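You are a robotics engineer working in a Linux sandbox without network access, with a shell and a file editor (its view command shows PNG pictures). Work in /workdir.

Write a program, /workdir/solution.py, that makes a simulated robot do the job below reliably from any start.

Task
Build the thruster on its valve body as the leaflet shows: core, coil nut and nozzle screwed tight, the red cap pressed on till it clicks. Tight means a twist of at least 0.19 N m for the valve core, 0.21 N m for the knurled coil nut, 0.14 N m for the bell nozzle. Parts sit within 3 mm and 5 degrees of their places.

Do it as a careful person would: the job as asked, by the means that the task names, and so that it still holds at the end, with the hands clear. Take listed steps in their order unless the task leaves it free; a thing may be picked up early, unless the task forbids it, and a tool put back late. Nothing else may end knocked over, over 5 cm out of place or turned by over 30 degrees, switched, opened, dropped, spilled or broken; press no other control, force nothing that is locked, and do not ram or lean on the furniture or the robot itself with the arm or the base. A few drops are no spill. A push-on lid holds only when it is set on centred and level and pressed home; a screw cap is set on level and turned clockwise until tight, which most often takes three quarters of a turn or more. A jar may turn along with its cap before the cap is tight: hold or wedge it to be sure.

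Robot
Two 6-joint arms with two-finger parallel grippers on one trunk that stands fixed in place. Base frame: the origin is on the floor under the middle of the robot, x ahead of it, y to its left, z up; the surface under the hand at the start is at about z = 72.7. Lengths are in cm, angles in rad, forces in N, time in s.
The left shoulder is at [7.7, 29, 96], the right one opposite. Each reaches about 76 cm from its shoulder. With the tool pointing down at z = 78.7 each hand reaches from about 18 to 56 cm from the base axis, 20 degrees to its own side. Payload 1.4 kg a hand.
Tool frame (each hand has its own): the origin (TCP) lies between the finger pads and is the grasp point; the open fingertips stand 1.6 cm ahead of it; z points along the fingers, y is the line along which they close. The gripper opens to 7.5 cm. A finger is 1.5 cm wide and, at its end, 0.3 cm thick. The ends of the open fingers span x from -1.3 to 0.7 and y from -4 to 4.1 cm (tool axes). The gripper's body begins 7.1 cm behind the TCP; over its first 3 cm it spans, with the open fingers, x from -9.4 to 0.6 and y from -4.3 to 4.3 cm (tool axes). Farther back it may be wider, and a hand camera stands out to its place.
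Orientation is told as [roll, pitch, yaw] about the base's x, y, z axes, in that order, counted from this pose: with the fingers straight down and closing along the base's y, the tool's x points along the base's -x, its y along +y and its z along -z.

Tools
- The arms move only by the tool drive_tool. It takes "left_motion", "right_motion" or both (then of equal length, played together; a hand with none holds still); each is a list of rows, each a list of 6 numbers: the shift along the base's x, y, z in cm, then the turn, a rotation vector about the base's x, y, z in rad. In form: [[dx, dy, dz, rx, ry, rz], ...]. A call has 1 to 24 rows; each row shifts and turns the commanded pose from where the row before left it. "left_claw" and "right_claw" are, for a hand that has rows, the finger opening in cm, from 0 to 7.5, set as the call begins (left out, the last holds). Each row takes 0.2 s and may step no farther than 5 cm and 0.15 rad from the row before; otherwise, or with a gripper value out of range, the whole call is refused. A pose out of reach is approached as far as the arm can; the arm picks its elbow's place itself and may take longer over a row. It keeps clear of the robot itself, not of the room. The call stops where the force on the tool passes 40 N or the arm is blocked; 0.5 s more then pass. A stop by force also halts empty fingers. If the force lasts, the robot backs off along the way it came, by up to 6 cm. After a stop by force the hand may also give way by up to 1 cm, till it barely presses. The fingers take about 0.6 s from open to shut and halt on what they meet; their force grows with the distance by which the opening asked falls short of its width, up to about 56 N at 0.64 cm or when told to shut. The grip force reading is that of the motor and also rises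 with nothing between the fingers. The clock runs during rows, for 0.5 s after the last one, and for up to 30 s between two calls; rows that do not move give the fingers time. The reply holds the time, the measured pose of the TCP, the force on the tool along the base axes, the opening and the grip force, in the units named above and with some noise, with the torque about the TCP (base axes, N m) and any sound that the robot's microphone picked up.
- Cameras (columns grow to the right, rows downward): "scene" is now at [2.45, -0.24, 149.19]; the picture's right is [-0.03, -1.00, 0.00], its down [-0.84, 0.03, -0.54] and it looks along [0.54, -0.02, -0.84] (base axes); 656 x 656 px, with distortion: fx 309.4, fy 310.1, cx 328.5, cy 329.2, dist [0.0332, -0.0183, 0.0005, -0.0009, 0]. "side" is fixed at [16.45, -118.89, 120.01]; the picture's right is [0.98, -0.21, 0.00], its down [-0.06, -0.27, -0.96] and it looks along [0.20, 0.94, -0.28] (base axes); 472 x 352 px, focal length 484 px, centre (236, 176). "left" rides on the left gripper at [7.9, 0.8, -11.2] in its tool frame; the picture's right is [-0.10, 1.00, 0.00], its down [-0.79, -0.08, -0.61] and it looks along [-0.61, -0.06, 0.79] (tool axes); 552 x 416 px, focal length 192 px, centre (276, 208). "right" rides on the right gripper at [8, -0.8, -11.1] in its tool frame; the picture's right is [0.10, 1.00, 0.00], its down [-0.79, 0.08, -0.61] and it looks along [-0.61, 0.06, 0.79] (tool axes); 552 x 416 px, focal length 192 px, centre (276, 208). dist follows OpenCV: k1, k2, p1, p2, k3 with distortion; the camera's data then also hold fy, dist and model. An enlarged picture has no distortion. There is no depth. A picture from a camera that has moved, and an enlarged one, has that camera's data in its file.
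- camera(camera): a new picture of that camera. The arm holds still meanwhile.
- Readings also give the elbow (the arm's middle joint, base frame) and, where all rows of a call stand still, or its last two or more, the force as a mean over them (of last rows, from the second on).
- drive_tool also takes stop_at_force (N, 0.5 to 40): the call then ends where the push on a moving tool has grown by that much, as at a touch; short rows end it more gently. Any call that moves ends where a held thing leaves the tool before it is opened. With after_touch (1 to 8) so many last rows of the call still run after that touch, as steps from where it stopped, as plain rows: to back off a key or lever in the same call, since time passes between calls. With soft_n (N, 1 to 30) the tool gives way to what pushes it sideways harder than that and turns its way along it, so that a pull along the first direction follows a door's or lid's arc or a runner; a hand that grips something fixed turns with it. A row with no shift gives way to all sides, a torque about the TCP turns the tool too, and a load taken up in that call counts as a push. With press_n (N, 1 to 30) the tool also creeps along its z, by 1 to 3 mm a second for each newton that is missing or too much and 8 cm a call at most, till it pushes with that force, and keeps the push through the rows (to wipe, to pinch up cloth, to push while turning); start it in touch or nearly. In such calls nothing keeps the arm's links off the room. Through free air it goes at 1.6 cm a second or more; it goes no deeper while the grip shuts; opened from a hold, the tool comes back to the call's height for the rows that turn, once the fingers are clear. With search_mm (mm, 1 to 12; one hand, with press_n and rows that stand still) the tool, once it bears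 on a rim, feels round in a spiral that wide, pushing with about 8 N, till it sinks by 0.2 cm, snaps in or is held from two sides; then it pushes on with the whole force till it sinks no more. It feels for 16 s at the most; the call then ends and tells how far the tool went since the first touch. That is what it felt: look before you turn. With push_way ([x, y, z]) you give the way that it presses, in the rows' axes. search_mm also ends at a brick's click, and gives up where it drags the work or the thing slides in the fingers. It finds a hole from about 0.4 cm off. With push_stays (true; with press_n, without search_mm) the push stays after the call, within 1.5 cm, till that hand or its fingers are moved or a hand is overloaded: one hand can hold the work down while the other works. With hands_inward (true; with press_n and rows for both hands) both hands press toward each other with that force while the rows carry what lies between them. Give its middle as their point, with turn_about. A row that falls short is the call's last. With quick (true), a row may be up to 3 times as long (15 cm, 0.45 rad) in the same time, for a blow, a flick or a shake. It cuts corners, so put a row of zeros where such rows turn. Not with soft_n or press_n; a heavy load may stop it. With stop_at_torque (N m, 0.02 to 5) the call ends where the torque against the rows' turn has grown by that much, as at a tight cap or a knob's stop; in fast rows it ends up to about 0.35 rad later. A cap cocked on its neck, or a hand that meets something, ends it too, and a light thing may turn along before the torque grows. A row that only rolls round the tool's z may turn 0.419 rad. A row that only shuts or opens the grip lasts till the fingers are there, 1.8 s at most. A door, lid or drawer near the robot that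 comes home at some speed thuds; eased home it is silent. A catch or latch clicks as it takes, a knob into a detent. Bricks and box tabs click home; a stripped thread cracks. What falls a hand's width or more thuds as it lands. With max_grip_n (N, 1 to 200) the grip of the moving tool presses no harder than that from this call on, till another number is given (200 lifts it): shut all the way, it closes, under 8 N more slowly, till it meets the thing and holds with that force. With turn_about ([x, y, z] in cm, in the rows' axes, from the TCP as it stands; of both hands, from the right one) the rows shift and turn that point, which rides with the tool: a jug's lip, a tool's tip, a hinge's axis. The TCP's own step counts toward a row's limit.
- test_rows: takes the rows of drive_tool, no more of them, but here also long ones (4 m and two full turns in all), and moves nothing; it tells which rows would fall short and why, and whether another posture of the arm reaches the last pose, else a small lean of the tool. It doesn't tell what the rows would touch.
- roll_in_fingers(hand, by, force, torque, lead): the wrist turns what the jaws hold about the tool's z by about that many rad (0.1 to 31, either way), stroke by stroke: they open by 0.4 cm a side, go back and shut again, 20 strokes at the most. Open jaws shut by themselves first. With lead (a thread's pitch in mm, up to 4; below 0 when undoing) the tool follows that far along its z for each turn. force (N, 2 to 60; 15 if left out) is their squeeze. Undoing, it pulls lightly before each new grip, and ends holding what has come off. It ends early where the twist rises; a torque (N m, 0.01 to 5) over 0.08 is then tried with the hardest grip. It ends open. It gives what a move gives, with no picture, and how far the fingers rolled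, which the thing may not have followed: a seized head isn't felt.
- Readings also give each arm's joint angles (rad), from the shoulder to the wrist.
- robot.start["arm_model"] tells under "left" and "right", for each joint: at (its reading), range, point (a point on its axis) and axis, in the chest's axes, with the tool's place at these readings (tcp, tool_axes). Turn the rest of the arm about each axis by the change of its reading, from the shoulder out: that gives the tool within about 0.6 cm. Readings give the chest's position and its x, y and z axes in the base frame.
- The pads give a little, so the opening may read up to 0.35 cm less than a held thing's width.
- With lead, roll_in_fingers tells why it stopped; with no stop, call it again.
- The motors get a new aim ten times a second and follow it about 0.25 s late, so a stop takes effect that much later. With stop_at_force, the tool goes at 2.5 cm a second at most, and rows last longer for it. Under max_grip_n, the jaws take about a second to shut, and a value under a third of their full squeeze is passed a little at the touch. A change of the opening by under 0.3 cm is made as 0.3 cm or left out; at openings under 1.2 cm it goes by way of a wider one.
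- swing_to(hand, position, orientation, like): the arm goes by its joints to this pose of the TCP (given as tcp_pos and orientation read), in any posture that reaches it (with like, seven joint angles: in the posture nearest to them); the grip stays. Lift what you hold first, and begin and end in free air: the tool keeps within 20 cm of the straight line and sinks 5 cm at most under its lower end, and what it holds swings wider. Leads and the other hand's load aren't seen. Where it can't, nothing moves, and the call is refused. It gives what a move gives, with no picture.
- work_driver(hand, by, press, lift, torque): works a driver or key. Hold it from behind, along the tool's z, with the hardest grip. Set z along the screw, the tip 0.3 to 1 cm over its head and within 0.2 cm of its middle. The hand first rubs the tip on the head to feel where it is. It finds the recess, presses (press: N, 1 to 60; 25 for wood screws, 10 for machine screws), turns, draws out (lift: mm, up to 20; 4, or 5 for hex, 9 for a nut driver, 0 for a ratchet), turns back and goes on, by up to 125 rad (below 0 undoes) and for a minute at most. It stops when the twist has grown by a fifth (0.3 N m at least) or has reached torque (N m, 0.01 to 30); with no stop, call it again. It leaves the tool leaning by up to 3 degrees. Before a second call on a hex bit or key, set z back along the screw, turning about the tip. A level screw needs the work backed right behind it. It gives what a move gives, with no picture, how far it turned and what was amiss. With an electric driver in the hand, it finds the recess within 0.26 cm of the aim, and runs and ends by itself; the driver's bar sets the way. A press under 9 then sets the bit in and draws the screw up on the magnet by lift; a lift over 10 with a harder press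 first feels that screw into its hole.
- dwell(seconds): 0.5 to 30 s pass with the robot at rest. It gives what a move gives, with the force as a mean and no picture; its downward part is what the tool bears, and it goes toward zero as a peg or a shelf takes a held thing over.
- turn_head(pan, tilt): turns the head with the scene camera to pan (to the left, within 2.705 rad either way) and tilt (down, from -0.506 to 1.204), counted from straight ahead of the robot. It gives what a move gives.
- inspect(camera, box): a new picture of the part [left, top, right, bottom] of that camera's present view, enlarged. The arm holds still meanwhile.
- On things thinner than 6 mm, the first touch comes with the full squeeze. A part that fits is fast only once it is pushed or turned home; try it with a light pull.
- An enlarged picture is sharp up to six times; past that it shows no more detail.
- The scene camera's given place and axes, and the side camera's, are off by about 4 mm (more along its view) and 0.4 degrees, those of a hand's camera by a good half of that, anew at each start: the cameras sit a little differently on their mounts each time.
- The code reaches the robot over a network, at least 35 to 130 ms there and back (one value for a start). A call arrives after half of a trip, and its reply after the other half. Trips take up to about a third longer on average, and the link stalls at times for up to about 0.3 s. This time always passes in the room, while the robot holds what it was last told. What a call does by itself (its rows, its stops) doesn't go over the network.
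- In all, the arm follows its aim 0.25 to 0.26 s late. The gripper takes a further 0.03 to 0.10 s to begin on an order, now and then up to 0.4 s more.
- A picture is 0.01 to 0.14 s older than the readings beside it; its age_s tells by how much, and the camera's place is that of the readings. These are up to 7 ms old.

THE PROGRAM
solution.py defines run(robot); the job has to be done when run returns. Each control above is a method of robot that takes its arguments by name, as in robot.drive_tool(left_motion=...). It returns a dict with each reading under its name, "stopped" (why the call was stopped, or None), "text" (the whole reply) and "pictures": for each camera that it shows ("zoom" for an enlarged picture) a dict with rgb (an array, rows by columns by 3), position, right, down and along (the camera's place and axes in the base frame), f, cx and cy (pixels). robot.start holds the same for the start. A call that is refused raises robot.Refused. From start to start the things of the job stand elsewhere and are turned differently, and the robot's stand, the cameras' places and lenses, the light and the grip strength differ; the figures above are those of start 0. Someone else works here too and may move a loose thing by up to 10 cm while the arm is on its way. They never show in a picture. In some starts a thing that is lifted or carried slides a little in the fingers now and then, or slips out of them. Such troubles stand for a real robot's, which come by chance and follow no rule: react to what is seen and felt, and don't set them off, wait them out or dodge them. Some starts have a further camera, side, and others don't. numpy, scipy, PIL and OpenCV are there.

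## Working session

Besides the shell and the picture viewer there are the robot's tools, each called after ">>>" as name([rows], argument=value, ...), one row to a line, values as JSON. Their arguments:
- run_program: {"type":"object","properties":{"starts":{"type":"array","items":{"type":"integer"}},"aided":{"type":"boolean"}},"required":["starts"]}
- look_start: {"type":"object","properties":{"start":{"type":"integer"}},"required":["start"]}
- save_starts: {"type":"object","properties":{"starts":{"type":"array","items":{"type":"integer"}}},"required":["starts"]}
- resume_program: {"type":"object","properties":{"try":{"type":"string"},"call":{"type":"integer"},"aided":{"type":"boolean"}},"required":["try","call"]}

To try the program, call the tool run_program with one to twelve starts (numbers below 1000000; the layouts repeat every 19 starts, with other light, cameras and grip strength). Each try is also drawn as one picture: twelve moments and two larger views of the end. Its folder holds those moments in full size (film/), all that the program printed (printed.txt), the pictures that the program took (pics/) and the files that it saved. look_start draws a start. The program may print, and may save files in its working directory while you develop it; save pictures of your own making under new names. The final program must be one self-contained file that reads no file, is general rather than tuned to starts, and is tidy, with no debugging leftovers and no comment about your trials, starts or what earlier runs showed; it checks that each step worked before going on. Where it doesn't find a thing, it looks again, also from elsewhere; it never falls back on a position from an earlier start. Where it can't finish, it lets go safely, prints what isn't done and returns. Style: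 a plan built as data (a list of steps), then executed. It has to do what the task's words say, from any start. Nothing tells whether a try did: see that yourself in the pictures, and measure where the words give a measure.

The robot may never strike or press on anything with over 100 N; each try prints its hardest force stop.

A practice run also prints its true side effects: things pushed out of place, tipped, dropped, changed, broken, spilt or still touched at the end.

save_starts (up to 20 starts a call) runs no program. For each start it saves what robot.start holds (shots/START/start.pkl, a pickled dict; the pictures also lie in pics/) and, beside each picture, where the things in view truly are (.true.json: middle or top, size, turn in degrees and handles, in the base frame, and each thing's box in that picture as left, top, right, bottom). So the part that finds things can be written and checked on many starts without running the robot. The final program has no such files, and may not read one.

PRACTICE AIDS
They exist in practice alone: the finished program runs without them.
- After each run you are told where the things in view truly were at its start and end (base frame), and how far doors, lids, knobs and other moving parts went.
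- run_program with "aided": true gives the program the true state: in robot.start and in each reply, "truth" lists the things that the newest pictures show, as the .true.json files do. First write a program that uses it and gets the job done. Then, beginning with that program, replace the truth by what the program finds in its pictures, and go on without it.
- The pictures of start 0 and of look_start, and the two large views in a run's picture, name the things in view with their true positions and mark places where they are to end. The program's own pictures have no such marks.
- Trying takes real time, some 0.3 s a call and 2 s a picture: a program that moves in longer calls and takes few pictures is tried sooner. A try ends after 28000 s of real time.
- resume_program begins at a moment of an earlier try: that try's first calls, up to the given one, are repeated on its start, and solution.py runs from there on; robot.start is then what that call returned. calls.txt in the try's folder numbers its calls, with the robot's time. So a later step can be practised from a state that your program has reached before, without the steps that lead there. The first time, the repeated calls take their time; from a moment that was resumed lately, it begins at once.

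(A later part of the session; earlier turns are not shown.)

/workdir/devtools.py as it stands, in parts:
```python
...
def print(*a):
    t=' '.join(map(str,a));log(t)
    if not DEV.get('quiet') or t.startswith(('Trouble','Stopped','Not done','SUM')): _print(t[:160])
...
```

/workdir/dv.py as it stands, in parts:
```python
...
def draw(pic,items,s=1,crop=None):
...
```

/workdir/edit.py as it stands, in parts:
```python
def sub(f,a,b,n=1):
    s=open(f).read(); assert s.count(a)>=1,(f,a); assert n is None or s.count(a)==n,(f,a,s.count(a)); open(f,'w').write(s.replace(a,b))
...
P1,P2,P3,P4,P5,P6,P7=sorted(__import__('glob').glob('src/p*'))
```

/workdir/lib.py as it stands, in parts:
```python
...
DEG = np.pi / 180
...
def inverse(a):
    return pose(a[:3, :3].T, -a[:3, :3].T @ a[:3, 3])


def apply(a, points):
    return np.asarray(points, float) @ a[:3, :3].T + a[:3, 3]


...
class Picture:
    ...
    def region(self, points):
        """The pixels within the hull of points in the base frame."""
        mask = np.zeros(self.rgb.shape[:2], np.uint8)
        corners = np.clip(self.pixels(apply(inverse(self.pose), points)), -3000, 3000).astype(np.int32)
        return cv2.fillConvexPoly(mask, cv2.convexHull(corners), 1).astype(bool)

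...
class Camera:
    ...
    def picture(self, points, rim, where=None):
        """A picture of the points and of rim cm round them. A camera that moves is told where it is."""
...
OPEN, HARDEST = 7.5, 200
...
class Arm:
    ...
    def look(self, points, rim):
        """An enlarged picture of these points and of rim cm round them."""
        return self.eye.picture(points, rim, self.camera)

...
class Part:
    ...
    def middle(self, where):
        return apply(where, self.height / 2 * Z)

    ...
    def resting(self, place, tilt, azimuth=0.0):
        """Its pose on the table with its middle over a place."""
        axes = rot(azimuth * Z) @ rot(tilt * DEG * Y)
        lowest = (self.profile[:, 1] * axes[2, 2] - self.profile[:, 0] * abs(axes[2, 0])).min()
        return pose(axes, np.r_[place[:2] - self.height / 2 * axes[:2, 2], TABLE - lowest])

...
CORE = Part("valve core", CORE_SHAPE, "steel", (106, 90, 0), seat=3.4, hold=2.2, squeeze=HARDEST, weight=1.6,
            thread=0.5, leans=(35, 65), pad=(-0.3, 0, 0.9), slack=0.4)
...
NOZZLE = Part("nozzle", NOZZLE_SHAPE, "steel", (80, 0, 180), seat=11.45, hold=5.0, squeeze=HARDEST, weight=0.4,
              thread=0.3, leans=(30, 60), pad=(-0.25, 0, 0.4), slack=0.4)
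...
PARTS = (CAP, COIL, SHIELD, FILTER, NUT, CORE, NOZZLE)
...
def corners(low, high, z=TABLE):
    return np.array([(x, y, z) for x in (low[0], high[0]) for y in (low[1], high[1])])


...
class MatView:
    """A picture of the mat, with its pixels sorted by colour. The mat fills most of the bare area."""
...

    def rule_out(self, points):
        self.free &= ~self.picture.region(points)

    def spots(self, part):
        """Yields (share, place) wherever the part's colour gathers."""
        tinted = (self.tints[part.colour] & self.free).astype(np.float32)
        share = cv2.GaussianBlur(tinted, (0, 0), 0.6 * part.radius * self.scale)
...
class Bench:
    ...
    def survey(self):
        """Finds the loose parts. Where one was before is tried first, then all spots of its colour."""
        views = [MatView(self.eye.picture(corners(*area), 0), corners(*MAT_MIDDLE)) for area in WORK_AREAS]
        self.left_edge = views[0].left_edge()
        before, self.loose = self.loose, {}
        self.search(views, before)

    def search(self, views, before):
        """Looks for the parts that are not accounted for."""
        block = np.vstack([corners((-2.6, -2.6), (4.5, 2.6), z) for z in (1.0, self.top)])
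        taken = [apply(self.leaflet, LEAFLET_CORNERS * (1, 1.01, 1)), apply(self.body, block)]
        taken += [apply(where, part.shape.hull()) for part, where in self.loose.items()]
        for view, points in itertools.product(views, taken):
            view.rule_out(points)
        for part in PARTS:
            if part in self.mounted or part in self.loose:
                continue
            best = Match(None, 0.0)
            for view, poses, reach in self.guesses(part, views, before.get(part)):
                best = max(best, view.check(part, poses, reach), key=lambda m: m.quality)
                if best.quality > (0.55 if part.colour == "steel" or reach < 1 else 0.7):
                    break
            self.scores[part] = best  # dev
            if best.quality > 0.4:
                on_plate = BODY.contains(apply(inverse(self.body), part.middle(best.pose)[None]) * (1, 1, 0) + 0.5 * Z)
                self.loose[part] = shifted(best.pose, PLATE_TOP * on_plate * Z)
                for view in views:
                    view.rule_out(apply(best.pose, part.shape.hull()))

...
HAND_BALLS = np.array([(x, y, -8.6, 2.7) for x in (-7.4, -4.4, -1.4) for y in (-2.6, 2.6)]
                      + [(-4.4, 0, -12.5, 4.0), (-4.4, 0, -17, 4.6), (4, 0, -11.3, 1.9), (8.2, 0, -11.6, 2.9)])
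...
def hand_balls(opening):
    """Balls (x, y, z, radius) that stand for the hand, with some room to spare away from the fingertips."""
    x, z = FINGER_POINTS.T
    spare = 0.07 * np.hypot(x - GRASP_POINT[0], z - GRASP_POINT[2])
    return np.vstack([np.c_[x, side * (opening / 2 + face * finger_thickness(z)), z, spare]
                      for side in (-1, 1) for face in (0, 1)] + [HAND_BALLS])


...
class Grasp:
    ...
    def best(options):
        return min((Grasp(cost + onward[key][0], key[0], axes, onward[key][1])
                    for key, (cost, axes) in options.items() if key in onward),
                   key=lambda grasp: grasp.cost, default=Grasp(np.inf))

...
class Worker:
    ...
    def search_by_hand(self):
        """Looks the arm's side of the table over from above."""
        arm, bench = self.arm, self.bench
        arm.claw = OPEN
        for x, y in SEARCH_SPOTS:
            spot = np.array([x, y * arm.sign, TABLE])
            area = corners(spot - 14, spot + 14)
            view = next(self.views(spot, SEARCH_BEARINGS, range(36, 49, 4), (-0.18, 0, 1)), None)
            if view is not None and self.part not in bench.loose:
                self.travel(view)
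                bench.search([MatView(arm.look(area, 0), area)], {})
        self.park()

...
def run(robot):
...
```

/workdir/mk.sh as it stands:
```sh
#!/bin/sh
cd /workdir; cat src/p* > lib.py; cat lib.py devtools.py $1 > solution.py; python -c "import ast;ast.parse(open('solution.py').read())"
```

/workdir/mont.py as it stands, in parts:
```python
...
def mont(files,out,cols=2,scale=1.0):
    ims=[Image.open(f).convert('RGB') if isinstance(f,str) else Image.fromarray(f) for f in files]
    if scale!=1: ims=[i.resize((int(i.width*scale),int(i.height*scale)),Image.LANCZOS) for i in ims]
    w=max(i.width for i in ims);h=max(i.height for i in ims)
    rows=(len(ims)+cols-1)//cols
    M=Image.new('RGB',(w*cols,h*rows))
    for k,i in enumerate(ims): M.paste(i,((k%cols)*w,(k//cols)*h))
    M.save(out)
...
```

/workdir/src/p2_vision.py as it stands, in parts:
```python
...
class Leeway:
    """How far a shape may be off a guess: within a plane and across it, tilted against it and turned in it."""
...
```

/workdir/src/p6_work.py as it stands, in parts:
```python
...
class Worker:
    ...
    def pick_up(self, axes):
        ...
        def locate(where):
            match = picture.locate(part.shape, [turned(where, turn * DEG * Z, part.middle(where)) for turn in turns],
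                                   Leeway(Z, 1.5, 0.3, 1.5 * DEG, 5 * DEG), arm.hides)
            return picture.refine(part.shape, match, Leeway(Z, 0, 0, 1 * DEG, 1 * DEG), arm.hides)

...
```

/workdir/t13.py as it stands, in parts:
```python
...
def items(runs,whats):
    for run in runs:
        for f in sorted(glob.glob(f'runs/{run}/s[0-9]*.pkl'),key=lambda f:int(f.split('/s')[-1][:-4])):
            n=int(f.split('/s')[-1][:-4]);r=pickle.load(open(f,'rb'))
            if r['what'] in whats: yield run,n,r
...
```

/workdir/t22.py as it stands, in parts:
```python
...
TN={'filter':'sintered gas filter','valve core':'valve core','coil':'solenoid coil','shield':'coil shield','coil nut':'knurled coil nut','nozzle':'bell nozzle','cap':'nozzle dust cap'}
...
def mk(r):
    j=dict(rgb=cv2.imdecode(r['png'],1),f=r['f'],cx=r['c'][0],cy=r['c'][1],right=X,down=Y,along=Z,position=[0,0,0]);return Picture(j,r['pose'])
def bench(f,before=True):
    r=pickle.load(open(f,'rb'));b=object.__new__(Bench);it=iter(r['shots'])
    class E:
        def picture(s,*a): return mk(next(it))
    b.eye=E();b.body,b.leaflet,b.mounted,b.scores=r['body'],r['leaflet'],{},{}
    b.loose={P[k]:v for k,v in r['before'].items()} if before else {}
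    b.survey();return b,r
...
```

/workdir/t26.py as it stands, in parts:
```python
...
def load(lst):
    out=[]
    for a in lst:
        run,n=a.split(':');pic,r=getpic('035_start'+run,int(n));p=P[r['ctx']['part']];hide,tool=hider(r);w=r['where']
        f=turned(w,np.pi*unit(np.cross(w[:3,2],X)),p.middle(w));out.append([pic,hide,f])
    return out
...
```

```bash
cd /workdir; sed -n 331,600p src/p6_work.py; cat src/p7_plan.py; cat devtools.py e14.py e16.py e17.py t31.py edit.py
```

```text
        for off in AIMS_OFF:
            self.look_down_stack()
            aside = off * np.array([np.cos(azimuth), np.sin(azimuth), 0])
            aside = aside + DEV.get('miss', lambda a: 0)(azimuth)  # dev
            for gap in (1.4, 0.9, 0.45):
                self.aim_foot(aside + (entry + gap) * Z, azimuth, 1)
            self.see_stack(arm.tool @ self.held)
            self.aim_foot(aside + entry * Z, azimuth, 3)
            note('settled', rot(-azimuth * Z) @ self.foot())
            if self.lower(aside):
                note('seated', rot(-azimuth * Z) @ self.foot() - part.perch * Z, truth=(self, part))
                return
            arm.go_straight(shifted(arm.tool, (entry + 2 - self.foot()[2]) * Z))
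        raise Trouble("the %s does not go onto its place" % part.name)

    def lower(self, aside):
        """Lets the part down by short steps, wriggling it where it catches. Tells whether it got to the end."""
        arm, end = self.arm, self.part.perch
        level, wriggles = self.foot()[2], iter(WRIGGLES)
        while True:
            level = max(level - 0.6, end - 0.25)
            path = arm.line(arm.tool_at(arm.goal), self.foot_to(aside + level * Z))
            arm.follow(arm.paced(path, 0.5), pushing_down(0.5))
            self.check_gap()
            note('lower', level, self.foot(), arm.reply[arm.side + '_ft_force'], mute=True)
            if level < end and self.foot()[2] < end + 0.3:
                self.look_down_stack()
                if self.foot()[2] < end + 0.3:
                    self.height = end
                    return True
            if self.foot()[2] > level + 0.3:
                radius, level = next(wriggles, None), self.foot()[2]
                if radius is None:
                    return False
                self.wriggle(aside + (level - 0.3) * Z, radius)
                note('wriggle', radius, level, self.foot(), truth=(self, self.part))
                if self.foot()[2] < level - 0.25:
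                    aside, wriggles = self.foot() * (1, 1, 0), iter(WRIGGLES)
                level = min(level, self.foot()[2])

    def wriggle(self, centre, radius):
        """Rubs the part round a point with a light push, so that it finds its way in."""
        angles = np.linspace(0, 4 * np.pi, 21)[1:]
        radii = radius * np.minimum(np.minimum(angles, angles[-1] - angles) / 2, 1)
        poses = [self.foot_to(centre + r * np.array([np.cos(a), np.sin(a), 0])) for r, a in zip(radii, angles)]
        self.arm.follow(self.arm.joints_for(poses), pushing_down(2.0))

    # -------------------------------------------------------------- fastening

    def best_stroke(self, arm):
        """How an arm can best turn the part clockwise."""
        poses = self.part.hand(raised(self.stack, self.part.seat), ATTITUDES)
        costs = np.minimum(Space(self.bench, arm).cost(poses, self.part.opening, (0,), at_stack=True), 1e3)
        costs += np.where((LEANS >= 35) & (LEANS <= 60), ((LEANS - 40) / 20) ** 2, 1e3)[:, None]
        strokes = []
        for steps in range(4, 15):
            worst = np.max([np.roll(costs, step, 1) for step in range(steps + 1)], axis=0)
            row, column = np.unravel_index(worst.argmin(), worst.shape)
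            strokes.append(Stroke(worst.min() + 80 / steps, arm, LEANS[row] * DEG, AZIMUTHS[column] * DEG, 10 * steps * DEG))
        return min(strokes, key=lambda stroke: stroke.cost)

    def change_hands(self):
        """Leaves the part on the stack to the other arm if that one reaches it much better."""
        stroke = min(map(self.best_stroke, self.arms), key=lambda stroke: stroke.cost - 1.0 * (stroke.arm is self.arm))
        note('strokes', stroke.arm.side, stroke.cost, stroke.lean / DEG, stroke.first / DEG, stroke.sweep / DEG)
        if stroke.arm is not self.arm:
            self.leave_stack()
            self.park()
            self.arm, self.stack = stroke.arm, self.bench.body
            if not self.hover_over_stack(stroke.midway):
                raise Trouble("the %s is not seen on the stack" % self.part.name)
            self.come_down(self.grasp_on_stack(stroke.midway))
        return stroke

    def grasp_on_stack(self, axes):
        return self.part.hand(raised(self.stack, self.height), axes)

    def turn(self, start, angle, force):
        """Turns the hand clockwise about the stack's axis, on to an angle past a start pose."""
        arm = self.arm
        angles = np.linspace(clockwise(start, arm.tool_at(arm.goal)), angle, 30)
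        path = arm.joints_for([turned(start, -share * Z, self.stack[:3, 3]) for share in angles])
        arm.follow(arm.paced(path, 4.2), pushing_down(force))
        self.check_gap()
        if arm.stopped:
            raise Trouble("the arm was stopped while turning: " + str(arm.stopped))

    def swing_back(self, start):
        """Swings the open fingers round the part to a start pose. They come in the same way each time,
        so that the joints' friction is the same too."""
        arm, axis = self.arm, self.stack[:3, 3]
        behind = clockwise(start, arm.tool)
        here, far = turned(arm.tool, behind * Z, axis), max(behind, 20 * DEG)
        midway = (far - behind) / (2 * far - behind)
        marks = ((behind, 0.0), (far, midway), (-RUN_UP, 1.0), (0.0, 1.0))
        legs = [[turned(between(here, start, share), -angle * Z, axis) for angle, share in np.linspace(a, b, 20)]
                for a, b in zip(marks, marks[1:]) if a != b]
        arm.follow(np.vstack([arm.paced(arm.joints_for(leg), 4.2) for leg in legs]))

    def regrip(self, axes, squeeze):
        """Opens the fingers, swings them back round the mounted part and takes hold of it again."""
        arm, part = self.arm, self.part
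        arm.grip(part.opening)
        self.held = None
        for allowed in (1.0, 1.2, 1.4, 1.6):
            self.swing_back(self.grasp_on_stack(axes))
            self.see_mounted()
            if self.height > part.perch + 0.35:
                raise Trouble("the %s is not down on its place" % part.name)
            note('back', self.off_part(), mute=True)
            if np.abs(self.off_part() / (0.35, 0.35, part.slack)).max() < allowed:
                arm.grip(0.0, squeeze)
                if abs(arm.gap - part.width + 0.15) > 0.45:
                    break
                return self.grasp_on_stack(axes)
        raise Trouble("the fingers do not close round the " + part.name)

    def off_part(self):
        """How far the fingers' pads are from where they should hold the mounted part."""
        return apply(self.arm.tool, self.part.pad) - self.part.held_spot(raised(self.stack, self.height))

    def stroke(self, start, sweep, torque):
        """Turns the part on by a sweep, near its seat a short way at a time. Tells whether it bore the torque.
        The stroke is cut short if the fingers begin to roll off the part."""
        near = self.height < self.part.seat + 0.17
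        for angle in np.linspace(0, sweep, 2 + near * int(sweep / SHORT_TURN - 0.3))[1:]:
            self.turn(start, angle, 1.0)
            note('stroke', self.height - self.part.seat, self.arm.gap, angle / DEG, self.arm.torque, self.off_part(), truth=(self, self.part), mute=self.arm.torque < 0.2)
            if self.arm.torque > torque + ARM_DRAG:
                return True
            if np.linalg.norm(self.off_part()) > 0.75:
                break
        return False

    def screw(self, torque):
        """Turns the part onto its thread, and on in strokes until it has borne the torque from two grips."""
        arm, part = self.arm, self.part
        if self.held is not None:
            start = arm.tool_at(arm.goal)
            costs = self.workable([turned(start, -angle * DEG * Z, self.stack[:3, 3]) for angle in range(0, 121, 5)])
            self.turn(start, max(np.argmax(np.r_[costs, np.inf] > 6) - 1, 3) * 5 * DEG, 3.0)
        stroke = self.change_hands()
        sweep, proofs = stroke.sweep - 2 * RUN_UP, 0
        for _ in range(int(8 * np.pi * (part.thread + 0.3) / 0.6 / sweep) + 6):
            start = self.regrip(attitude(stroke.first - RUN_UP, stroke.lean), HARDEST)
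            proofs += self.stroke(start, sweep, torque)
            if proofs == 2:
                return
        raise Trouble("the %s does not come tight" % part.name)

    def press(self):
        """Pushes the part down harder and harder until it clicks."""
        if self.held is None:
            self.regrip(self.change_hands().midway, self.part.squeeze)
        arm, part = self.arm, self.part
        self.held, start = None, arm.tool
        for force in PRESSES:
            arm.follow([arm.goal] * 3, pushing_down(force))
            note('press', force, twist(start, arm.tool)[:3], arm.reply[arm.side + '_ft_force'], arm.heard)
            clicked = "snap" in arm.heard or "click" in arm.heard
            if clicked or arm.stopped or arm.tool[2, 3] < start[2, 3] - 1.2:
                break
        arm.follow([arm.joints] * 3, NO_PUSH)
        if not clicked:
            raise Trouble("the %s has not clicked" % part.name)

    # -------------------------------------------------------------- whole steps

    def leave_stack(self):
        """Opens the fingers and lifts them over the top of the stack."""
        top = max(self.bench.top, self.height + self.part.height)
        self.let_go(max(TABLE + top + 2.5 - apply(self.arm.tool, GRASP_POINT)[2], 0.5))

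    def hover_over_stack(self, axes):
        """Brings the open hand over the stack and tells whether the part is on it."""
        self.arm.claw = self.part.opening
        self.travel(self.part.hand(raised(self.stack, self.bench.top + self.part.height - self.part.hold + 3), axes))
        return self.see_mounted()

    def go_on_from_stack(self):
        """After trouble at the stack: finds the part there and takes it again if it is not down on its place."""
        part, axes = self.part, self.best_stroke(self.arm).midway
        if not self.hover_over_stack(axes):
            self.height = None
        elif self.height > part.seat + max(part.thread + 0.3, 0.22):
            self.take(raised(self.stack, self.height), axes, self.bench.top + 2.4 - self.height)
            self.set_on()
        else:
            self.come_down(self.grasp_on_stack(axes))

    def attempt(self, step):
        if self.height is not None:
            self.go_on_from_stack()
        if self.height is None:
            self.fetch()
            self.set_on()
        if step.fasten:
            step.fasten(self)
        self.leave_stack()
        if not self.see_mounted() or self.height > self.part.seat + 0.22:
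            raise Trouble("the %s is not seen on its place" % self.part.name)

    def free_hand(self):
        """Leaves the hand empty and in free air. A part that it still carries goes back to the table."""
        arm = self.arm
        if self.held is not None and arm.gap > 0.8:
            if self.height is not None:
                arm.go_straight(shifted(arm.tool, max(self.bench.top + 2 - self.foot()[2], 0.5) * Z))
            self.height = None
            self.lay_down(self.source)
        elif self.height is not None:
            self.leave_stack()
        else:
            self.let_go(max(TABLE + 7 - arm.tool[2, 3], 0.5))

    def carry_out(self, step):
        """Tries a step until it is seen to be done."""
        self.part, self.stack, self.height = step.part, self.bench.body, None
        for _ in range(ATTEMPTS):
            try:
                self.attempt(step)
            except Trouble as trouble:
                print("Trouble:", trouble)
                self.free_hand()
            else:
                self.bench.mounted[step.part] = step.part.seat
                return
        raise Trouble("no attempt has worked")

    def withdraw(self):
        """Takes the working hand away, empty."""
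        if self.held is not None:
            self.let_go(HOVER)
        if self.bench.left_edge is not None:
            self.park()


# ------------------------------------------------------------------ the plan

@dataclass(frozen=True)
class Step:
    words: str
    part: Part
    fasten: Callable = None


ATTEMPTS = 12
PLAN = [
    Step("set the filter into the valve body", FILTER),
    Step("screw the valve core tight", CORE, partial(Worker.screw, torque=0.19)),
    Step("slide the coil onto the core", COIL),
    Step("set the shield over the coil", SHIELD),
    Step("screw the coil nut tight", NUT, partial(Worker.screw, torque=0.21)),
    Step("screw the bell nozzle tight", NOZZLE, partial(Worker.screw, torque=0.14)),
    Step("press the red cap on till it clicks", CAP, Worker.press),
]


def run(robot):
    worker, steps = Worker(robot), list(PLAN)
    try:
        worker.get_ready()
        while steps:
            worker.carry_out(steps[0])
            print("Done:", steps.pop(0).words)
    except (Trouble, robot.Refused) as trouble:
        print("Stopped:", trouble)
    with suppress(Trouble, robot.Refused):
        worker.withdraw()
    for step in steps:
        print("Not done:", step.words)
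import pickle
np.set_printoptions(suppress=True,precision=2,linewidth=220)
DEV={'n':0,'robot':None}
LOG=[]
def log(t):
    with open('log.txt','a') as o: o.write(t+'\n')
_print=print
def print(*a):
    t=' '.join(map(str,a));log(t)
    if not DEV.get('quiet') or t.startswith(('Trouble','Stopped','Not done','SUM')): _print(t[:160])
def note(*a,show=None,truth=None,mute=False):
    out=[]
    if truth and 'truth' in DEV['robot'].start and DEV.get('truth',True) and not mute:
        truth[0].arm.look(apply(truth[0].bench.body,truth[0].bench.top*Z),7);a=a+('T',tru(truth[1]))
    for v in a:
        if isinstance(v,(float,np.floating)): out.append('%.2f'%v)
        elif isinstance(v,(np.ndarray,list)): out.append('['+' '.join('%.2f'%x for x in np.ravel(v))+']')
        elif v is not None: out.append(str(v))
    r=DEV['robot']
    tag=''
    if show:
        pic,shape,where=show;DEV['n']+=1;tag=' <%02d>'%DEV['n']
        im=pic.rgb.copy();_,px,_=pic.outline(shape,inverse(pic.pose)@where)
        for u,v in px: cv2.circle(im,(int((u-.5)*16),int((v-.5)*16)),10,(255,0,255),-1,cv2.LINE_AA,4)
        cv2.imwrite('s%02d.jpg'%DEV['n'],im[...,::-1],[1,92])
        pickle.dump(dict(what=a[0],png=cv2.imencode('.png',pic.rgb)[1],f=pic.focal,c=pic.centre,pose=pic.pose,where=where,tools=[(x.side,x.tool,x.gap) for x in DEV.get('arms',[])],ctx=DEV['ctx']() if 'ctx' in DEV else None),open('s%02d.pkl'%DEV['n'],'wb'))
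    (log if mute else print)('%s%d@%.0f '%('  ' if mute else '',r.calls,r.time)+' '.join(out)+tag)
class Spy:
    def __init__(s,robot): s.r=robot;s.start=robot.start;s.Refused=robot.Refused;s.calls=0;s.time=0;s.truth={};s.pics=0;s.keep(robot.start);DEV['robot']=s
    def keep(s,r):
        s.time=r.get('time_s',s.time)
        for t in r.get('truth') or []: s.truth[t['name']]=t
    def __getattr__(s,n):
        f=getattr(s.r,n)
        def g(**k):
            r=f(**k);s.calls+=1;s.keep(r)
            if r.get('pictures'): s.pics=s.calls
            if n=='drive_tool':
                with open('drives.pkl','ab') as o: pickle.dump((s.calls,k,{a:b for a,b in r.items() if a not in('pictures','text','truth')},[(x.side,x.load) for x in DEV.get('arms',[])]),o)
            if r.get('heard'): print('   SOUND',s.calls,r['heard'])
            if r.get('stopped') and 'stop_at_torque' not in k: print('   STOP',s.calls,r['stopped'])
            return r
        return g
TN={'filter':'sintered gas filter','valve core':'valve core','coil':'solenoid coil','shield':'coil shield','coil nut':'knurled coil nut','nozzle':'bell nozzle','cap':'nozzle dust cap'}
def tru(part):
    t=DEV['robot'].truth.get(TN[part.name]);return '' if t is None else '%s y%s t%s'%(t['centre'],t['yaw'],t['tilt'])
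def _flat(o):
    if isinstance(o,Spy): return('robot',)
    if isinstance(o,Part): return('part',o.name)
    if isinstance(o,Match): return('val',None)
    if type(o).__name__ in('Worker','Bench','Arm','Camera','Picture'): return('obj',type(o).__name__,id(o),{k:_flat(v) for k,v in o.__dict__.items() if k not in('edge_maps','soft')})
    if isinstance(o,dict): return('dict',[(_flat(k),_flat(v)) for k,v in o.items()])
    if isinstance(o,list): return('list',[_flat(v) for v in o])
    return('val',o)
def _un(t,robot,memo):
    if t[0]=='robot': return robot
    if t[0]=='part': return [p for p in PARTS if p.name==t[1]][0]
    if t[0]=='obj':
        if t[2] not in memo:
            o=memo[t[2]]=object.__new__(globals()[t[1]]);o.__dict__.update({k:_un(v,robot,memo) for k,v in t[3].items()})
        return memo[t[2]]
    if t[0]=='dict': return {_un(k,robot,memo):_un(v,robot,memo) for k,v in t[1]}
    if t[0]=='list': return [_un(v,robot,memo) for v in t[1]]
    return t[1]
def save(w,*extra):
    n=DEV['robot'].calls;pickle.dump((_flat(w),extra),open('state%d.pkl'%n,'wb'));print('STATE',n)
def load(robot,run,n):
    t,extra=pickle.load(open('/workdir/runs/%s/state%d.pkl'%(run,n),'rb'));robot.calls=n;w=_un(t,robot,{});DEV['arms']=w.arms
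    return (w,*extra)
RESUME=None
REVERSE=False
DEV['quiet']=True
def run(robot):
    robot=Spy(robot)
    if RESUME: w,=load(robot,*RESUME)
    else: w=Worker(robot);DEV['arms']=w.arms
    DEV['ctx']=lambda:dict(part=w.part and w.part.name,mounted={p.name:h for p,h in w.bench.mounted.items()},body=w.bench.body,truth=dict(robot.truth),stack=w.stack,held=w.held,height=w.height)
    def saving(f):
        def g(self,*a,**k): save(self);return f(self,*a,**k)
        return g
    Worker.set_on=saving(Worker.set_on)
    if REVERSE:
        def screw2(self,torque):
            Worker.screw(self,torque)
            arm=self.arm;start=arm.tool_at(arm.goal);out=[]
            for a in range(2,31,2):
                path=arm.joints_for([turned(start,a*DEG*Z,self.stack[:3,3])]*2);arm.follow(path,pushing_down(1.0));out.append(arm.torque)
            note('REVERSE',out,truth=(self,self.part))
            Worker.screw(self,torque)
        PLAN[:]=[replace(s,fasten=partial(screw2,**s.fasten.keywords)) if s.part.thread else s for s in PLAN]
    steps=[s for s in PLAN if s.part not in w.bench.mounted]
    try:
        if not RESUME: w.get_ready()
        while steps:
            save(w);w.carry_out(steps[0]);note('DONE',steps[0].part.name,truth=(w,steps.pop(0).part))
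    except (Trouble,robot.Refused) as t: print('Stopped:',t)
    w.withdraw()
    for s in steps: print('Not done:',s.words)
DEV['quiet']=True
class Dropped(Trouble): pass
def run(robot):
    robot=Spy(robot);w=Worker(robot);DEV['arms']=w.arms
    DEV['ctx']=lambda:dict(part=w.part and w.part.name,mounted={},body=w.bench.body,truth=dict(robot.truth),stack=w.stack,held=w.held,height=w.height)
    rng=np.random.default_rng(int(abs(robot.start['left_tcp_pos'][0]*1000)))
    w.get_ready()
    survey=Bench.survey
    def spy_survey(self):
        before={p.name:x for p,x in self.loose.items()};shots=[];pic=self.eye.picture
        def keep(*a):
            p=pic(*a);shots.append(dict(png=cv2.imencode('.png',p.rgb)[1],f=p.focal,c=p.centre,pose=p.pose));return p
        self.eye.picture=keep
        try: survey(self)
        finally: del self.eye.picture
        pickle.dump(dict(shots=shots,before=before,truth=dict(robot.truth),body=self.body,leaflet=self.leaflet,part=w.part.name),open('survey%d.pkl'%robot.calls,'wb'))
        p=w.part;x=self.loose.get(p)
        note('SEEN',p.name,'none' if x is None else '%s t%.0f'%(apply(x,p.height/2*Z).round(1),tilt_of(x)/DEG),self.scores[p].quality,'T',tru(p))
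    Bench.survey=spy_survey
    def drop():
        arm,part=w.arm,w.part
        costs=w.workable([w.tool_for(raised(w.bench.body,part.perch),a*DEG) for a in AZIMUTHS],(0,2))
        target=w.tool_for(shifted(w.bench.body,(part.perch+4)*Z),AZIMUTHS[costs.argmin()]*DEG)
        path=arm.paced(Space(w.bench,arm).route(target,np.vstack([hand_balls(arm.gap),part.balls(w.held)])),4.0)
        far=[i for i,j in enumerate(path) if np.linalg.norm(apply(arm.tool_at(j),GRASP_POINT)[:2]-w.bench.body[:2,3])>8]
        k=max(int(rng.uniform(.2,1)*(far[-1] if far else 1)),1)
        arm.follow(path[:k]);x=arm.tool@w.held
        note('DROP',part.name,part.held_spot(x)-TABLE*Z,tilt_of(x)/DEG)
        arm.claw=part.opening;arm.follow(path[k:k+2]);w.free_hand()
    for part in [FILTER,CORE,COIL,SHIELD,NUT,NOZZLE,CAP]*3+[FILTER,COIL,SHIELD,NUT,CAP]:
        w.part,w.height=part,None
        for k in range(3):
            try:
                w.fetch();note('HELD',part.name,tilt_of(w.arm.tool@w.held)/DEG,'T',tru(part));drop();break
            except Trouble as t: print('trouble',t);w.free_hand()
            except robot.Refused as t: print('Stopped',t);break
        if robot.time>1250: break
    w.withdraw()
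DEV['quiet']=True
def run(robot):
    robot=Spy(robot);w=Worker(robot);DEV['arms']=w.arms
    DEV['ctx']=lambda:dict(part=w.part and w.part.name,mounted={},body=w.bench.body,truth=dict(robot.truth),stack=w.stack,held=w.held,height=w.height)
    see=Bench.see_fixtures;calls=[0]
    def see2(self):
        calls[0]+=1;return see(self) and calls[0]>DEV['skip']
    DEV['skip']=int(abs(robot.start['left_tcp_pos'][0]*1000))%4
    Bench.see_fixtures=see2
    w.get_ready();b=w.bench;keep=dict(b.loose)
    note('SUM survey',DEV['skip'],[b.scores[p].quality for p in PARTS])
    def spy(self,views,before):
        p=views[0].picture
        pickle.dump(dict(shots=[dict(png=cv2.imencode('.png',p.rgb)[1],f=p.focal,c=p.centre,pose=p.pose)],area=DEV['area'],truth=dict(robot.truth),body=self.body,leaflet=self.leaflet,tool=w.arm.tool),open('hand%d.pkl'%robot.calls,'wb'))
    Bench.search=spy;look=Arm.look
    def look2(self,pts,rim): DEV['area']=pts;return look(self,pts,rim)
    Arm.look=look2
    w.part=replace(NUT)
    for w.arm in w.arms: w.search_by_hand()
    w.withdraw()
from t22 import *
def one(run):
    out=[];ims=[]
    for f in sorted(glob.glob(run+'/hand*.pkl'),key=lambda f:int(f.split('hand')[1][:-4])):
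        r=pickle.load(open(f,'rb'));b=object.__new__(Bench);b.body,b.leaflet,b.mounted,b.scores,b.loose=r['body'],r['leaflet'],{},{},{}
        pic=mk(r['shots'][0]);t0=time.time();v=MatView(pic,r['area']);b.search([v],{});s=''
        lo,hi=r['area'].min(0)[:2],r['area'].max(0)[:2]
        for p in PARTS:
            c=np.array(r['truth'][TN[p.name]]['centre']);inside=((c[:2]>lo)&(c[:2]<hi)).all();x=b.loose.get(p)
            if x is None: s+=' MISS-%s(%.2f)'%(p.name[-4:],b.scores[p].quality) if inside else ''
            else:
                e=np.linalg.norm(p.middle(x)-c);s+=' %s%s(%.2f %.1f)'%('' if e<2 else 'FALSE-',p.name[-4:],b.scores[p].quality,e)
        out.append('%s %s %.0fs%s'%(run[9:],r['area'].mean(0)[:2],time.time()-t0,s))
        ims.append(draw(pic,[(p.shape,inverse(pic.pose)@x) for p,x in b.loose.items()]))
    mont(ims,'v/%s.png'%run[5:],4,.6);return out
if __name__=='__main__':
    with Pool(4) as p: print('\n'.join(sum(p.map(one,sorted(glob.glob('runs/036*'))),[])))
def sub(f,a,b,n=1):
    s=open(f).read(); assert s.count(a)>=1,(f,a); assert n is None or s.count(a)==n,(f,a,s.count(a)); open(f,'w').write(s.replace(a,b))
def span(f,a,b,new):
    s=open(f).read();i=s.index(a);j=s.index(b,i) if b else len(s);open(f,'w').write(s[:i]+new+s[j:])
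P1,P2,P3,P4,P5,P6,P7=sorted(__import__('glob').glob('src/p*'))
```

```bash
cd /workdir; cp -r src src_ctx7; cat > /tmp/ed.py <<'E'
from edit import *
sub(P4,'''    def rule_out(self, points):
        self.free &= ~self.picture.region(points)
''','''    def rule_out(self, points):
        self.free &= ~self.picture.region(points)

    def keep_within(self, points):
        self.free &= self.picture.region(points)
''')
sub(P4,'''        self.search(views, before)

    def search(self, views, before):
        """Looks for the parts that are not accounted for."""
''','''        self.search(views, [part for part in PARTS if part not in self.mounted], before, 0.4)

    def search(self, views, parts, before, quality):
        """Looks for the parts wherever nothing else is known to be, and notes those that match with this quality."""
''')
sub(P4,'''        for part in PARTS:
            if part in self.mounted or part in self.loose:
                continue
            best''','''        for part in parts:
            best''')
sub(P4,'if best.quality > 0.4:','if best.quality > quality:')
sub(P6,'''                bench.search([MatView(arm.look(area, 0), area)], {})
''','''                mat = MatView(arm.look(area, 0), area)
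                mat.keep_within(corners(spot - 18, spot + 18))
                mat.rule_out(apply(arm.tool, hand_balls(OPEN + 1)[:-len(HAND_BALLS), :3] + 0.7 * X))
                bench.search([mat], [self.part], {}, 0.45)
''')
E
PYTHONPATH=$PYTHONPATH:. python /tmp/ed.py; cat src/p* > lib.py; cat t22.py; cat > t31.py <<'E'
from t22 import *
def one(run):
    out=[];ims=[]
    for f in sorted(glob.glob(run+'/hand*.pkl'),key=lambda f:int(f.split('hand')[1][:-4])):
        r=pickle.load(open(f,'rb'));b=object.__new__(Bench);b.body,b.leaflet,b.mounted,b.scores,b.loose=r['body'],r['leaflet'],{},{},{}
        pic=mk(r['shots'][0]);t0=time.time();s='';found={}
        lo,hi=r['area'].min(0)[:2],r['area'].max(0)[:2];spot=r['area'].mean(0)
        allp={}
        for p in PARTS:
            t=r['truth'][TN[p.name]];allp[p]=p.resting(np.array(t['centre']),min(p.rests,key=lambda a:abs(a-t['tilt'])) if p not in (CORE,NOZZLE) else p.rests[0],0)
        for p in PARTS:
            v=MatView(pic,r['area']);v.keep_within(corners(spot-18,spot+18));v.rule_out(apply(r['tool'],hand_balls(OPEN+1)[:-len(HAND_BALLS),:3]+.7*X))
            b.loose={}
            for q in PARTS:
                if q is not p:
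                    c=np.array(r['truth'][TN[q.name]]['centre']);rad=q.radius if q not in (CORE,NOZZLE) else q.height/2
                    v.rule_out(c+np.array([(rad*np.cos(a),rad*np.sin(a),z) for a in np.arange(0,6.28,.5) for z in (-1,1)]))
            b.search([v],[p],{},.4)
            c=np.array(r['truth'][TN[p.name]]['centre']);inside=((c[:2]>lo)&(c[:2]<hi)).all();x=b.loose.get(p)
            if x is None: s+=' MISS-%s(%.2f)'%(p.name[-4:],b.scores[p].quality) if inside else ''
            else:
                found[p]=x;e=np.linalg.norm(p.middle(x)-c);s+=' %s%s(%.2f %.1f)'%('' if e<3 else 'FALSE-',p.name[-4:],b.scores[p].quality,e)
        out.append('%s %s %.0fs%s'%(run[9:],r['area'].mean(0)[:2],time.time()-t0,s))
        ims.append(draw(pic,[(p.shape,inverse(pic.pose)@x) for p,x in found.items()]))
    mont(ims,'v/%s.png'%run[5:],4,.6);return out
if __name__=='__main__':
    with Pool(4) as p: print('\n'.join(sum(p.map(one,sorted(glob.glob('runs/036*'))),[])))
E
export OMP_NUM_THREADS=1 OPENBLAS_NUM_THREADS=1; time python t31.py
```

```text
from dv import *
import lib,os
from multiprocessing import Pool
lib.note=lambda *a,**k:None
np.set_printoptions(suppress=True,precision=1,linewidth=250)
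TN={'filter':'sintered gas filter','valve core':'valve core','coil':'solenoid coil','shield':'coil shield','coil nut':'knurled coil nut','nozzle':'bell nozzle','cap':'nozzle dust cap'}
P={p.name:p for p in PARTS}
def mk(r):
    j=dict(rgb=cv2.imdecode(r['png'],1),f=r['f'],cx=r['c'][0],cy=r['c'][1],right=X,down=Y,along=Z,position=[0,0,0]);return Picture(j,r['pose'])
def bench(f,before=True):
    r=pickle.load(open(f,'rb'));b=object.__new__(Bench);it=iter(r['shots'])
    class E:
        def picture(s,*a): return mk(next(it))
    b.eye=E();b.body,b.leaflet,b.mounted,b.scores=r['body'],r['leaflet'],{},{}
    b.loose={P[k]:v for k,v in r['before'].items()} if before else {}
    b.survey();return b,r
def one(f):
    t0=time.time();b,r=bench(f,BEFORE);out=[]
    for p in PARTS:
        t=r['truth'][TN[p.name]];x=b.loose.get(p)
        if x is None: out.append((f,p.name,b.scores[p].quality,None,None,t));continue
        out.append((f,p.name,b.scores[p].quality,apply(x,p.height/2*Z)-t['centre'],tilt_of(x)/DEG,t))
    return out
BEFORE=len(sys.argv)<3
if __name__=='__main__':
    fs=sorted(glob.glob('runs/%s/survey[0-9]*.pkl'%sys.argv[1]),key=lambda f:(f.split('/')[1],int(os.path.basename(f)[6:-4])))
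    with Pool(4) as p: R=sum(p.map(one,fs),[])
    last={}
    for f,n,q,e,tl,t in R:
        bad=e is None or np.linalg.norm(e)>1.3 or q<0.5 or (abs(tl-t['tilt'])>12 and n!='filter')
        key=(f.split('/')[1],n)
        if bad and last.get(key)!=t['centre']: print(f[9:-4],n,'%.2f'%q,e,tl and round(tl),t['centre'],t['yaw'],t['tilt']);last[key]=t['centre']
    for n in P: print(n,'q',np.percentile([x[2] for x in R if x[1]==n],[0,5,50]).round(2)*100,end=' ')
    print(len(fs))
start0 [32. 12.] 5s coil(0.74 0.7)
start0 [55. 12.] 5s cap(0.79 0.8) lter(0.81 1.2)  nut(0.88 1.1)
start0 [54. 39.] 6s cap(0.79 1.0) coil(0.81 1.0)
start0 [32. 39.] 6s coil(0.83 1.0)
start0 [ 32. -12.] 3s MISS-lter(0.00) zzle(0.59 0.6)
start0 [ 55. -12.] 7s lter(0.81 0.7)  nut(0.79 0.6) core(0.64 0.5) MISS-zzle(0.36)
start0 [ 54. -39.] 3s ield(0.84 0.6) core(0.66 0.5)
start0 [ 32. -39.] 6s
start10 [32. 12.] 6s ield(0.76 0.8) lter(0.81 0.9) core(0.54 1.0) FALSE-zzle(0.44 41.7)
start10 [55. 12.] 5s  nut(0.84 0.6) MISS-core(0.24) FALSE-zzle(0.40 23.8)
start10 [54. 39.] 9s MISS-cap(0.00) zzle(0.66 1.0)
start10 [32. 39.] 4s cap(0.76 1.3) coil(0.81 1.1)
start10 [ 32. -12.] 8s ield(0.68 1.2)
start10 [ 55. -12.] 5s  nut(0.58 1.4)
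start10 [ 54. -39.] 0s
start10 [ 32. -39.] 2s
start11 [32. 12.] 7s coil(0.66 0.9)  nut(0.72 1.0)
start11 [55. 12.] 6s cap(0.75 0.6)  nut(0.85 0.7)
start11 [54. 39.] 3s MISS-zzle(0.00)
start11 [32. 39.] 2s FALSE- nut(0.42 33.1) zzle(0.55 1.0)
start11 [ 32. -12.] 3s core(0.48 1.0)
start11 [ 55. -12.] 7s lter(0.80 1.0) MISS-core(0.29)
start11 [ 54. -39.] 2s ield(0.75 1.3)
start11 [ 32. -39.] 3s
start12 [32. 12.] 5s cap(0.67 0.3)
start12 [55. 12.] 8s ield(0.77 0.4)
start12 [54. 39.] 5s coil(0.71 0.4)
start12 [32. 39.] 5s cap(0.73 0.7) zzle(0.62 0.6)
start12 [ 32. -12.] 7s MISS-ield(0.00) lter(0.78 0.2)
start12 [ 55. -12.] 8s ield(0.69 0.2) MISS-lter(0.00) core(0.51 0.3)
start12 [ 54. -39.] 1s  nut(0.83 0.4)
start12 [ 32. -39.] 8s
start15 [32. 12.] 1s  nut(0.49 1.8) core(0.63 0.9) zzle(0.62 1.0)
start15 [55. 12.] 8s coil(0.76 0.7) ield(0.79 0.8)  nut(0.93 0.7) MISS-core(0.39) FALSE-zzle(0.46 25.0)
start15 [54. 39.] 5s cap(0.80 0.8) coil(0.87 1.1) lter(0.82 0.9)
start15 [32. 39.] 7s
start15 [ 32. -12.] 4s MISS-ield(0.00) FALSE- nut(0.42 28.8) zzle(0.56 1.3)
start15 [ 55. -12.] 7s ield(0.70 1.2)
start15 [ 54. -39.] 0s
start15 [ 32. -39.] 4s
start17 [32. 12.] 6s cap(0.75 0.8) lter(0.84 0.8)  nut(0.83 0.8) zzle(0.65 0.7)
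start17 [55. 12.] 12s
start17 [54. 39.] 5s coil(0.71 0.6)
start17 [32. 39.] 3s cap(0.73 1.3)
start17 [ 32. -12.] 7s ield(0.83 0.5)
start17 [ 55. -12.] 3s MISS-ield(0.00)  nut(0.72 0.8) core(0.52 0.7)
start17 [ 54. -39.] 3s core(0.55 1.0)
start17 [ 32. -39.] 3s
start3 [32. 12.] 6s
start3 [55. 12.] 7s cap(0.71 0.1)  nut(0.73 0.2)
start3 [54. 39.] 2s cap(0.72 0.4) MISS-coil(0.00) lter(0.75 0.4)
start3 [32. 39.] 10s coil(0.78 0.8)
start3 [ 32. -12.] 6s core(0.52 0.3)
start3 [ 55. -12.] 3s ield(0.78 0.3)  nut(0.64 0.5) zzle(0.65 0.5)
start3 [ 54. -39.] 0s
start3 [ 32. -39.] 7s core(0.53 0.6)
start7 [32. 12.] 5s lter(0.81 0.5) FALSE- nut(0.40 42.9) core(0.63 0.5)
start7 [55. 12.] 9s cap(0.81 0.4)
start7 [54. 39.] 3s
start7 [32. 39.] 4s coil(0.67 0.7) lter(0.79 0.9)
start7 [ 32. -12.] 4s ield(0.79 0.4)
start7 [ 55. -12.] 4s  nut(0.76 0.4) zzle(0.66 0.4)
start7 [ 54. -39.] 1s
start7 [ 32. -39.] 0s
real	1m22.929s
user	2m42.920s
sys	0m0.646s
```

```bash
cd /workdir; cat > /tmp/ed.py <<'E'
from edit import *
sub(P6,'[self.part], {}, 0.45)','[self.part], {}, 0.47)')
sub(P6,'Leeway(Z, 1.5, 0.3, 1.5 * DEG, 5 * DEG), arm.hides)','Leeway(Z, 1.8, 0.3, 1.5 * DEG, 5 * DEG), arm.hides)')
E
PYTHONPATH=$PYTHONPATH:. python /tmp/ed.py; ./mk.sh e16.py; cat an16.py
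```

```text
import sys,re,glob,numpy as np
for run in sorted(glob.glob('runs/'+sys.argv[1])):
    print('==',run);n=0;drops=[]
    for l in open(run+'/log.txt'):
        m=re.match(r'(\d+)@\d+ SEEN (.+?) (none|\[(.*?)\] t(\d+)) (\S+) T \[(.*?)\] y(\S+) t(\d+)',l)
        if m:
            T=np.array(m[7].split(','),float);n+=1
            if m[3]=='none' or np.linalg.norm(np.array(m[4].split(),float)-T)>1.0 or abs(int(m[5])-int(m[9]))>12 or float(m[6])<0.5 or (int(m[9])>10 and m[2] not in('valve core','nozzle')): print(l.strip())
        m=re.match(r'(\d+)@\d+ HELD (.+?) (\S+) T \[(.*?)\] y(\S+) t(\d+)',l)
        if m and abs(float(m[3])-int(m[6]))>8: print(l.strip())
        if 'trouble' in l or 'Stopped' in l or 'STOP' in l: print(l.strip()[:150])
        m=re.match(r'(\d+)@\d+ DROP (.+?) \[(.*?)\] (\S+)',l)
        if m: drops.append('%s%.0f/%.0f'%(m[2][-4:],float(m[3].split()[2]),float(m[4])))
    print(n,'surveys;',' '.join(drops))
```

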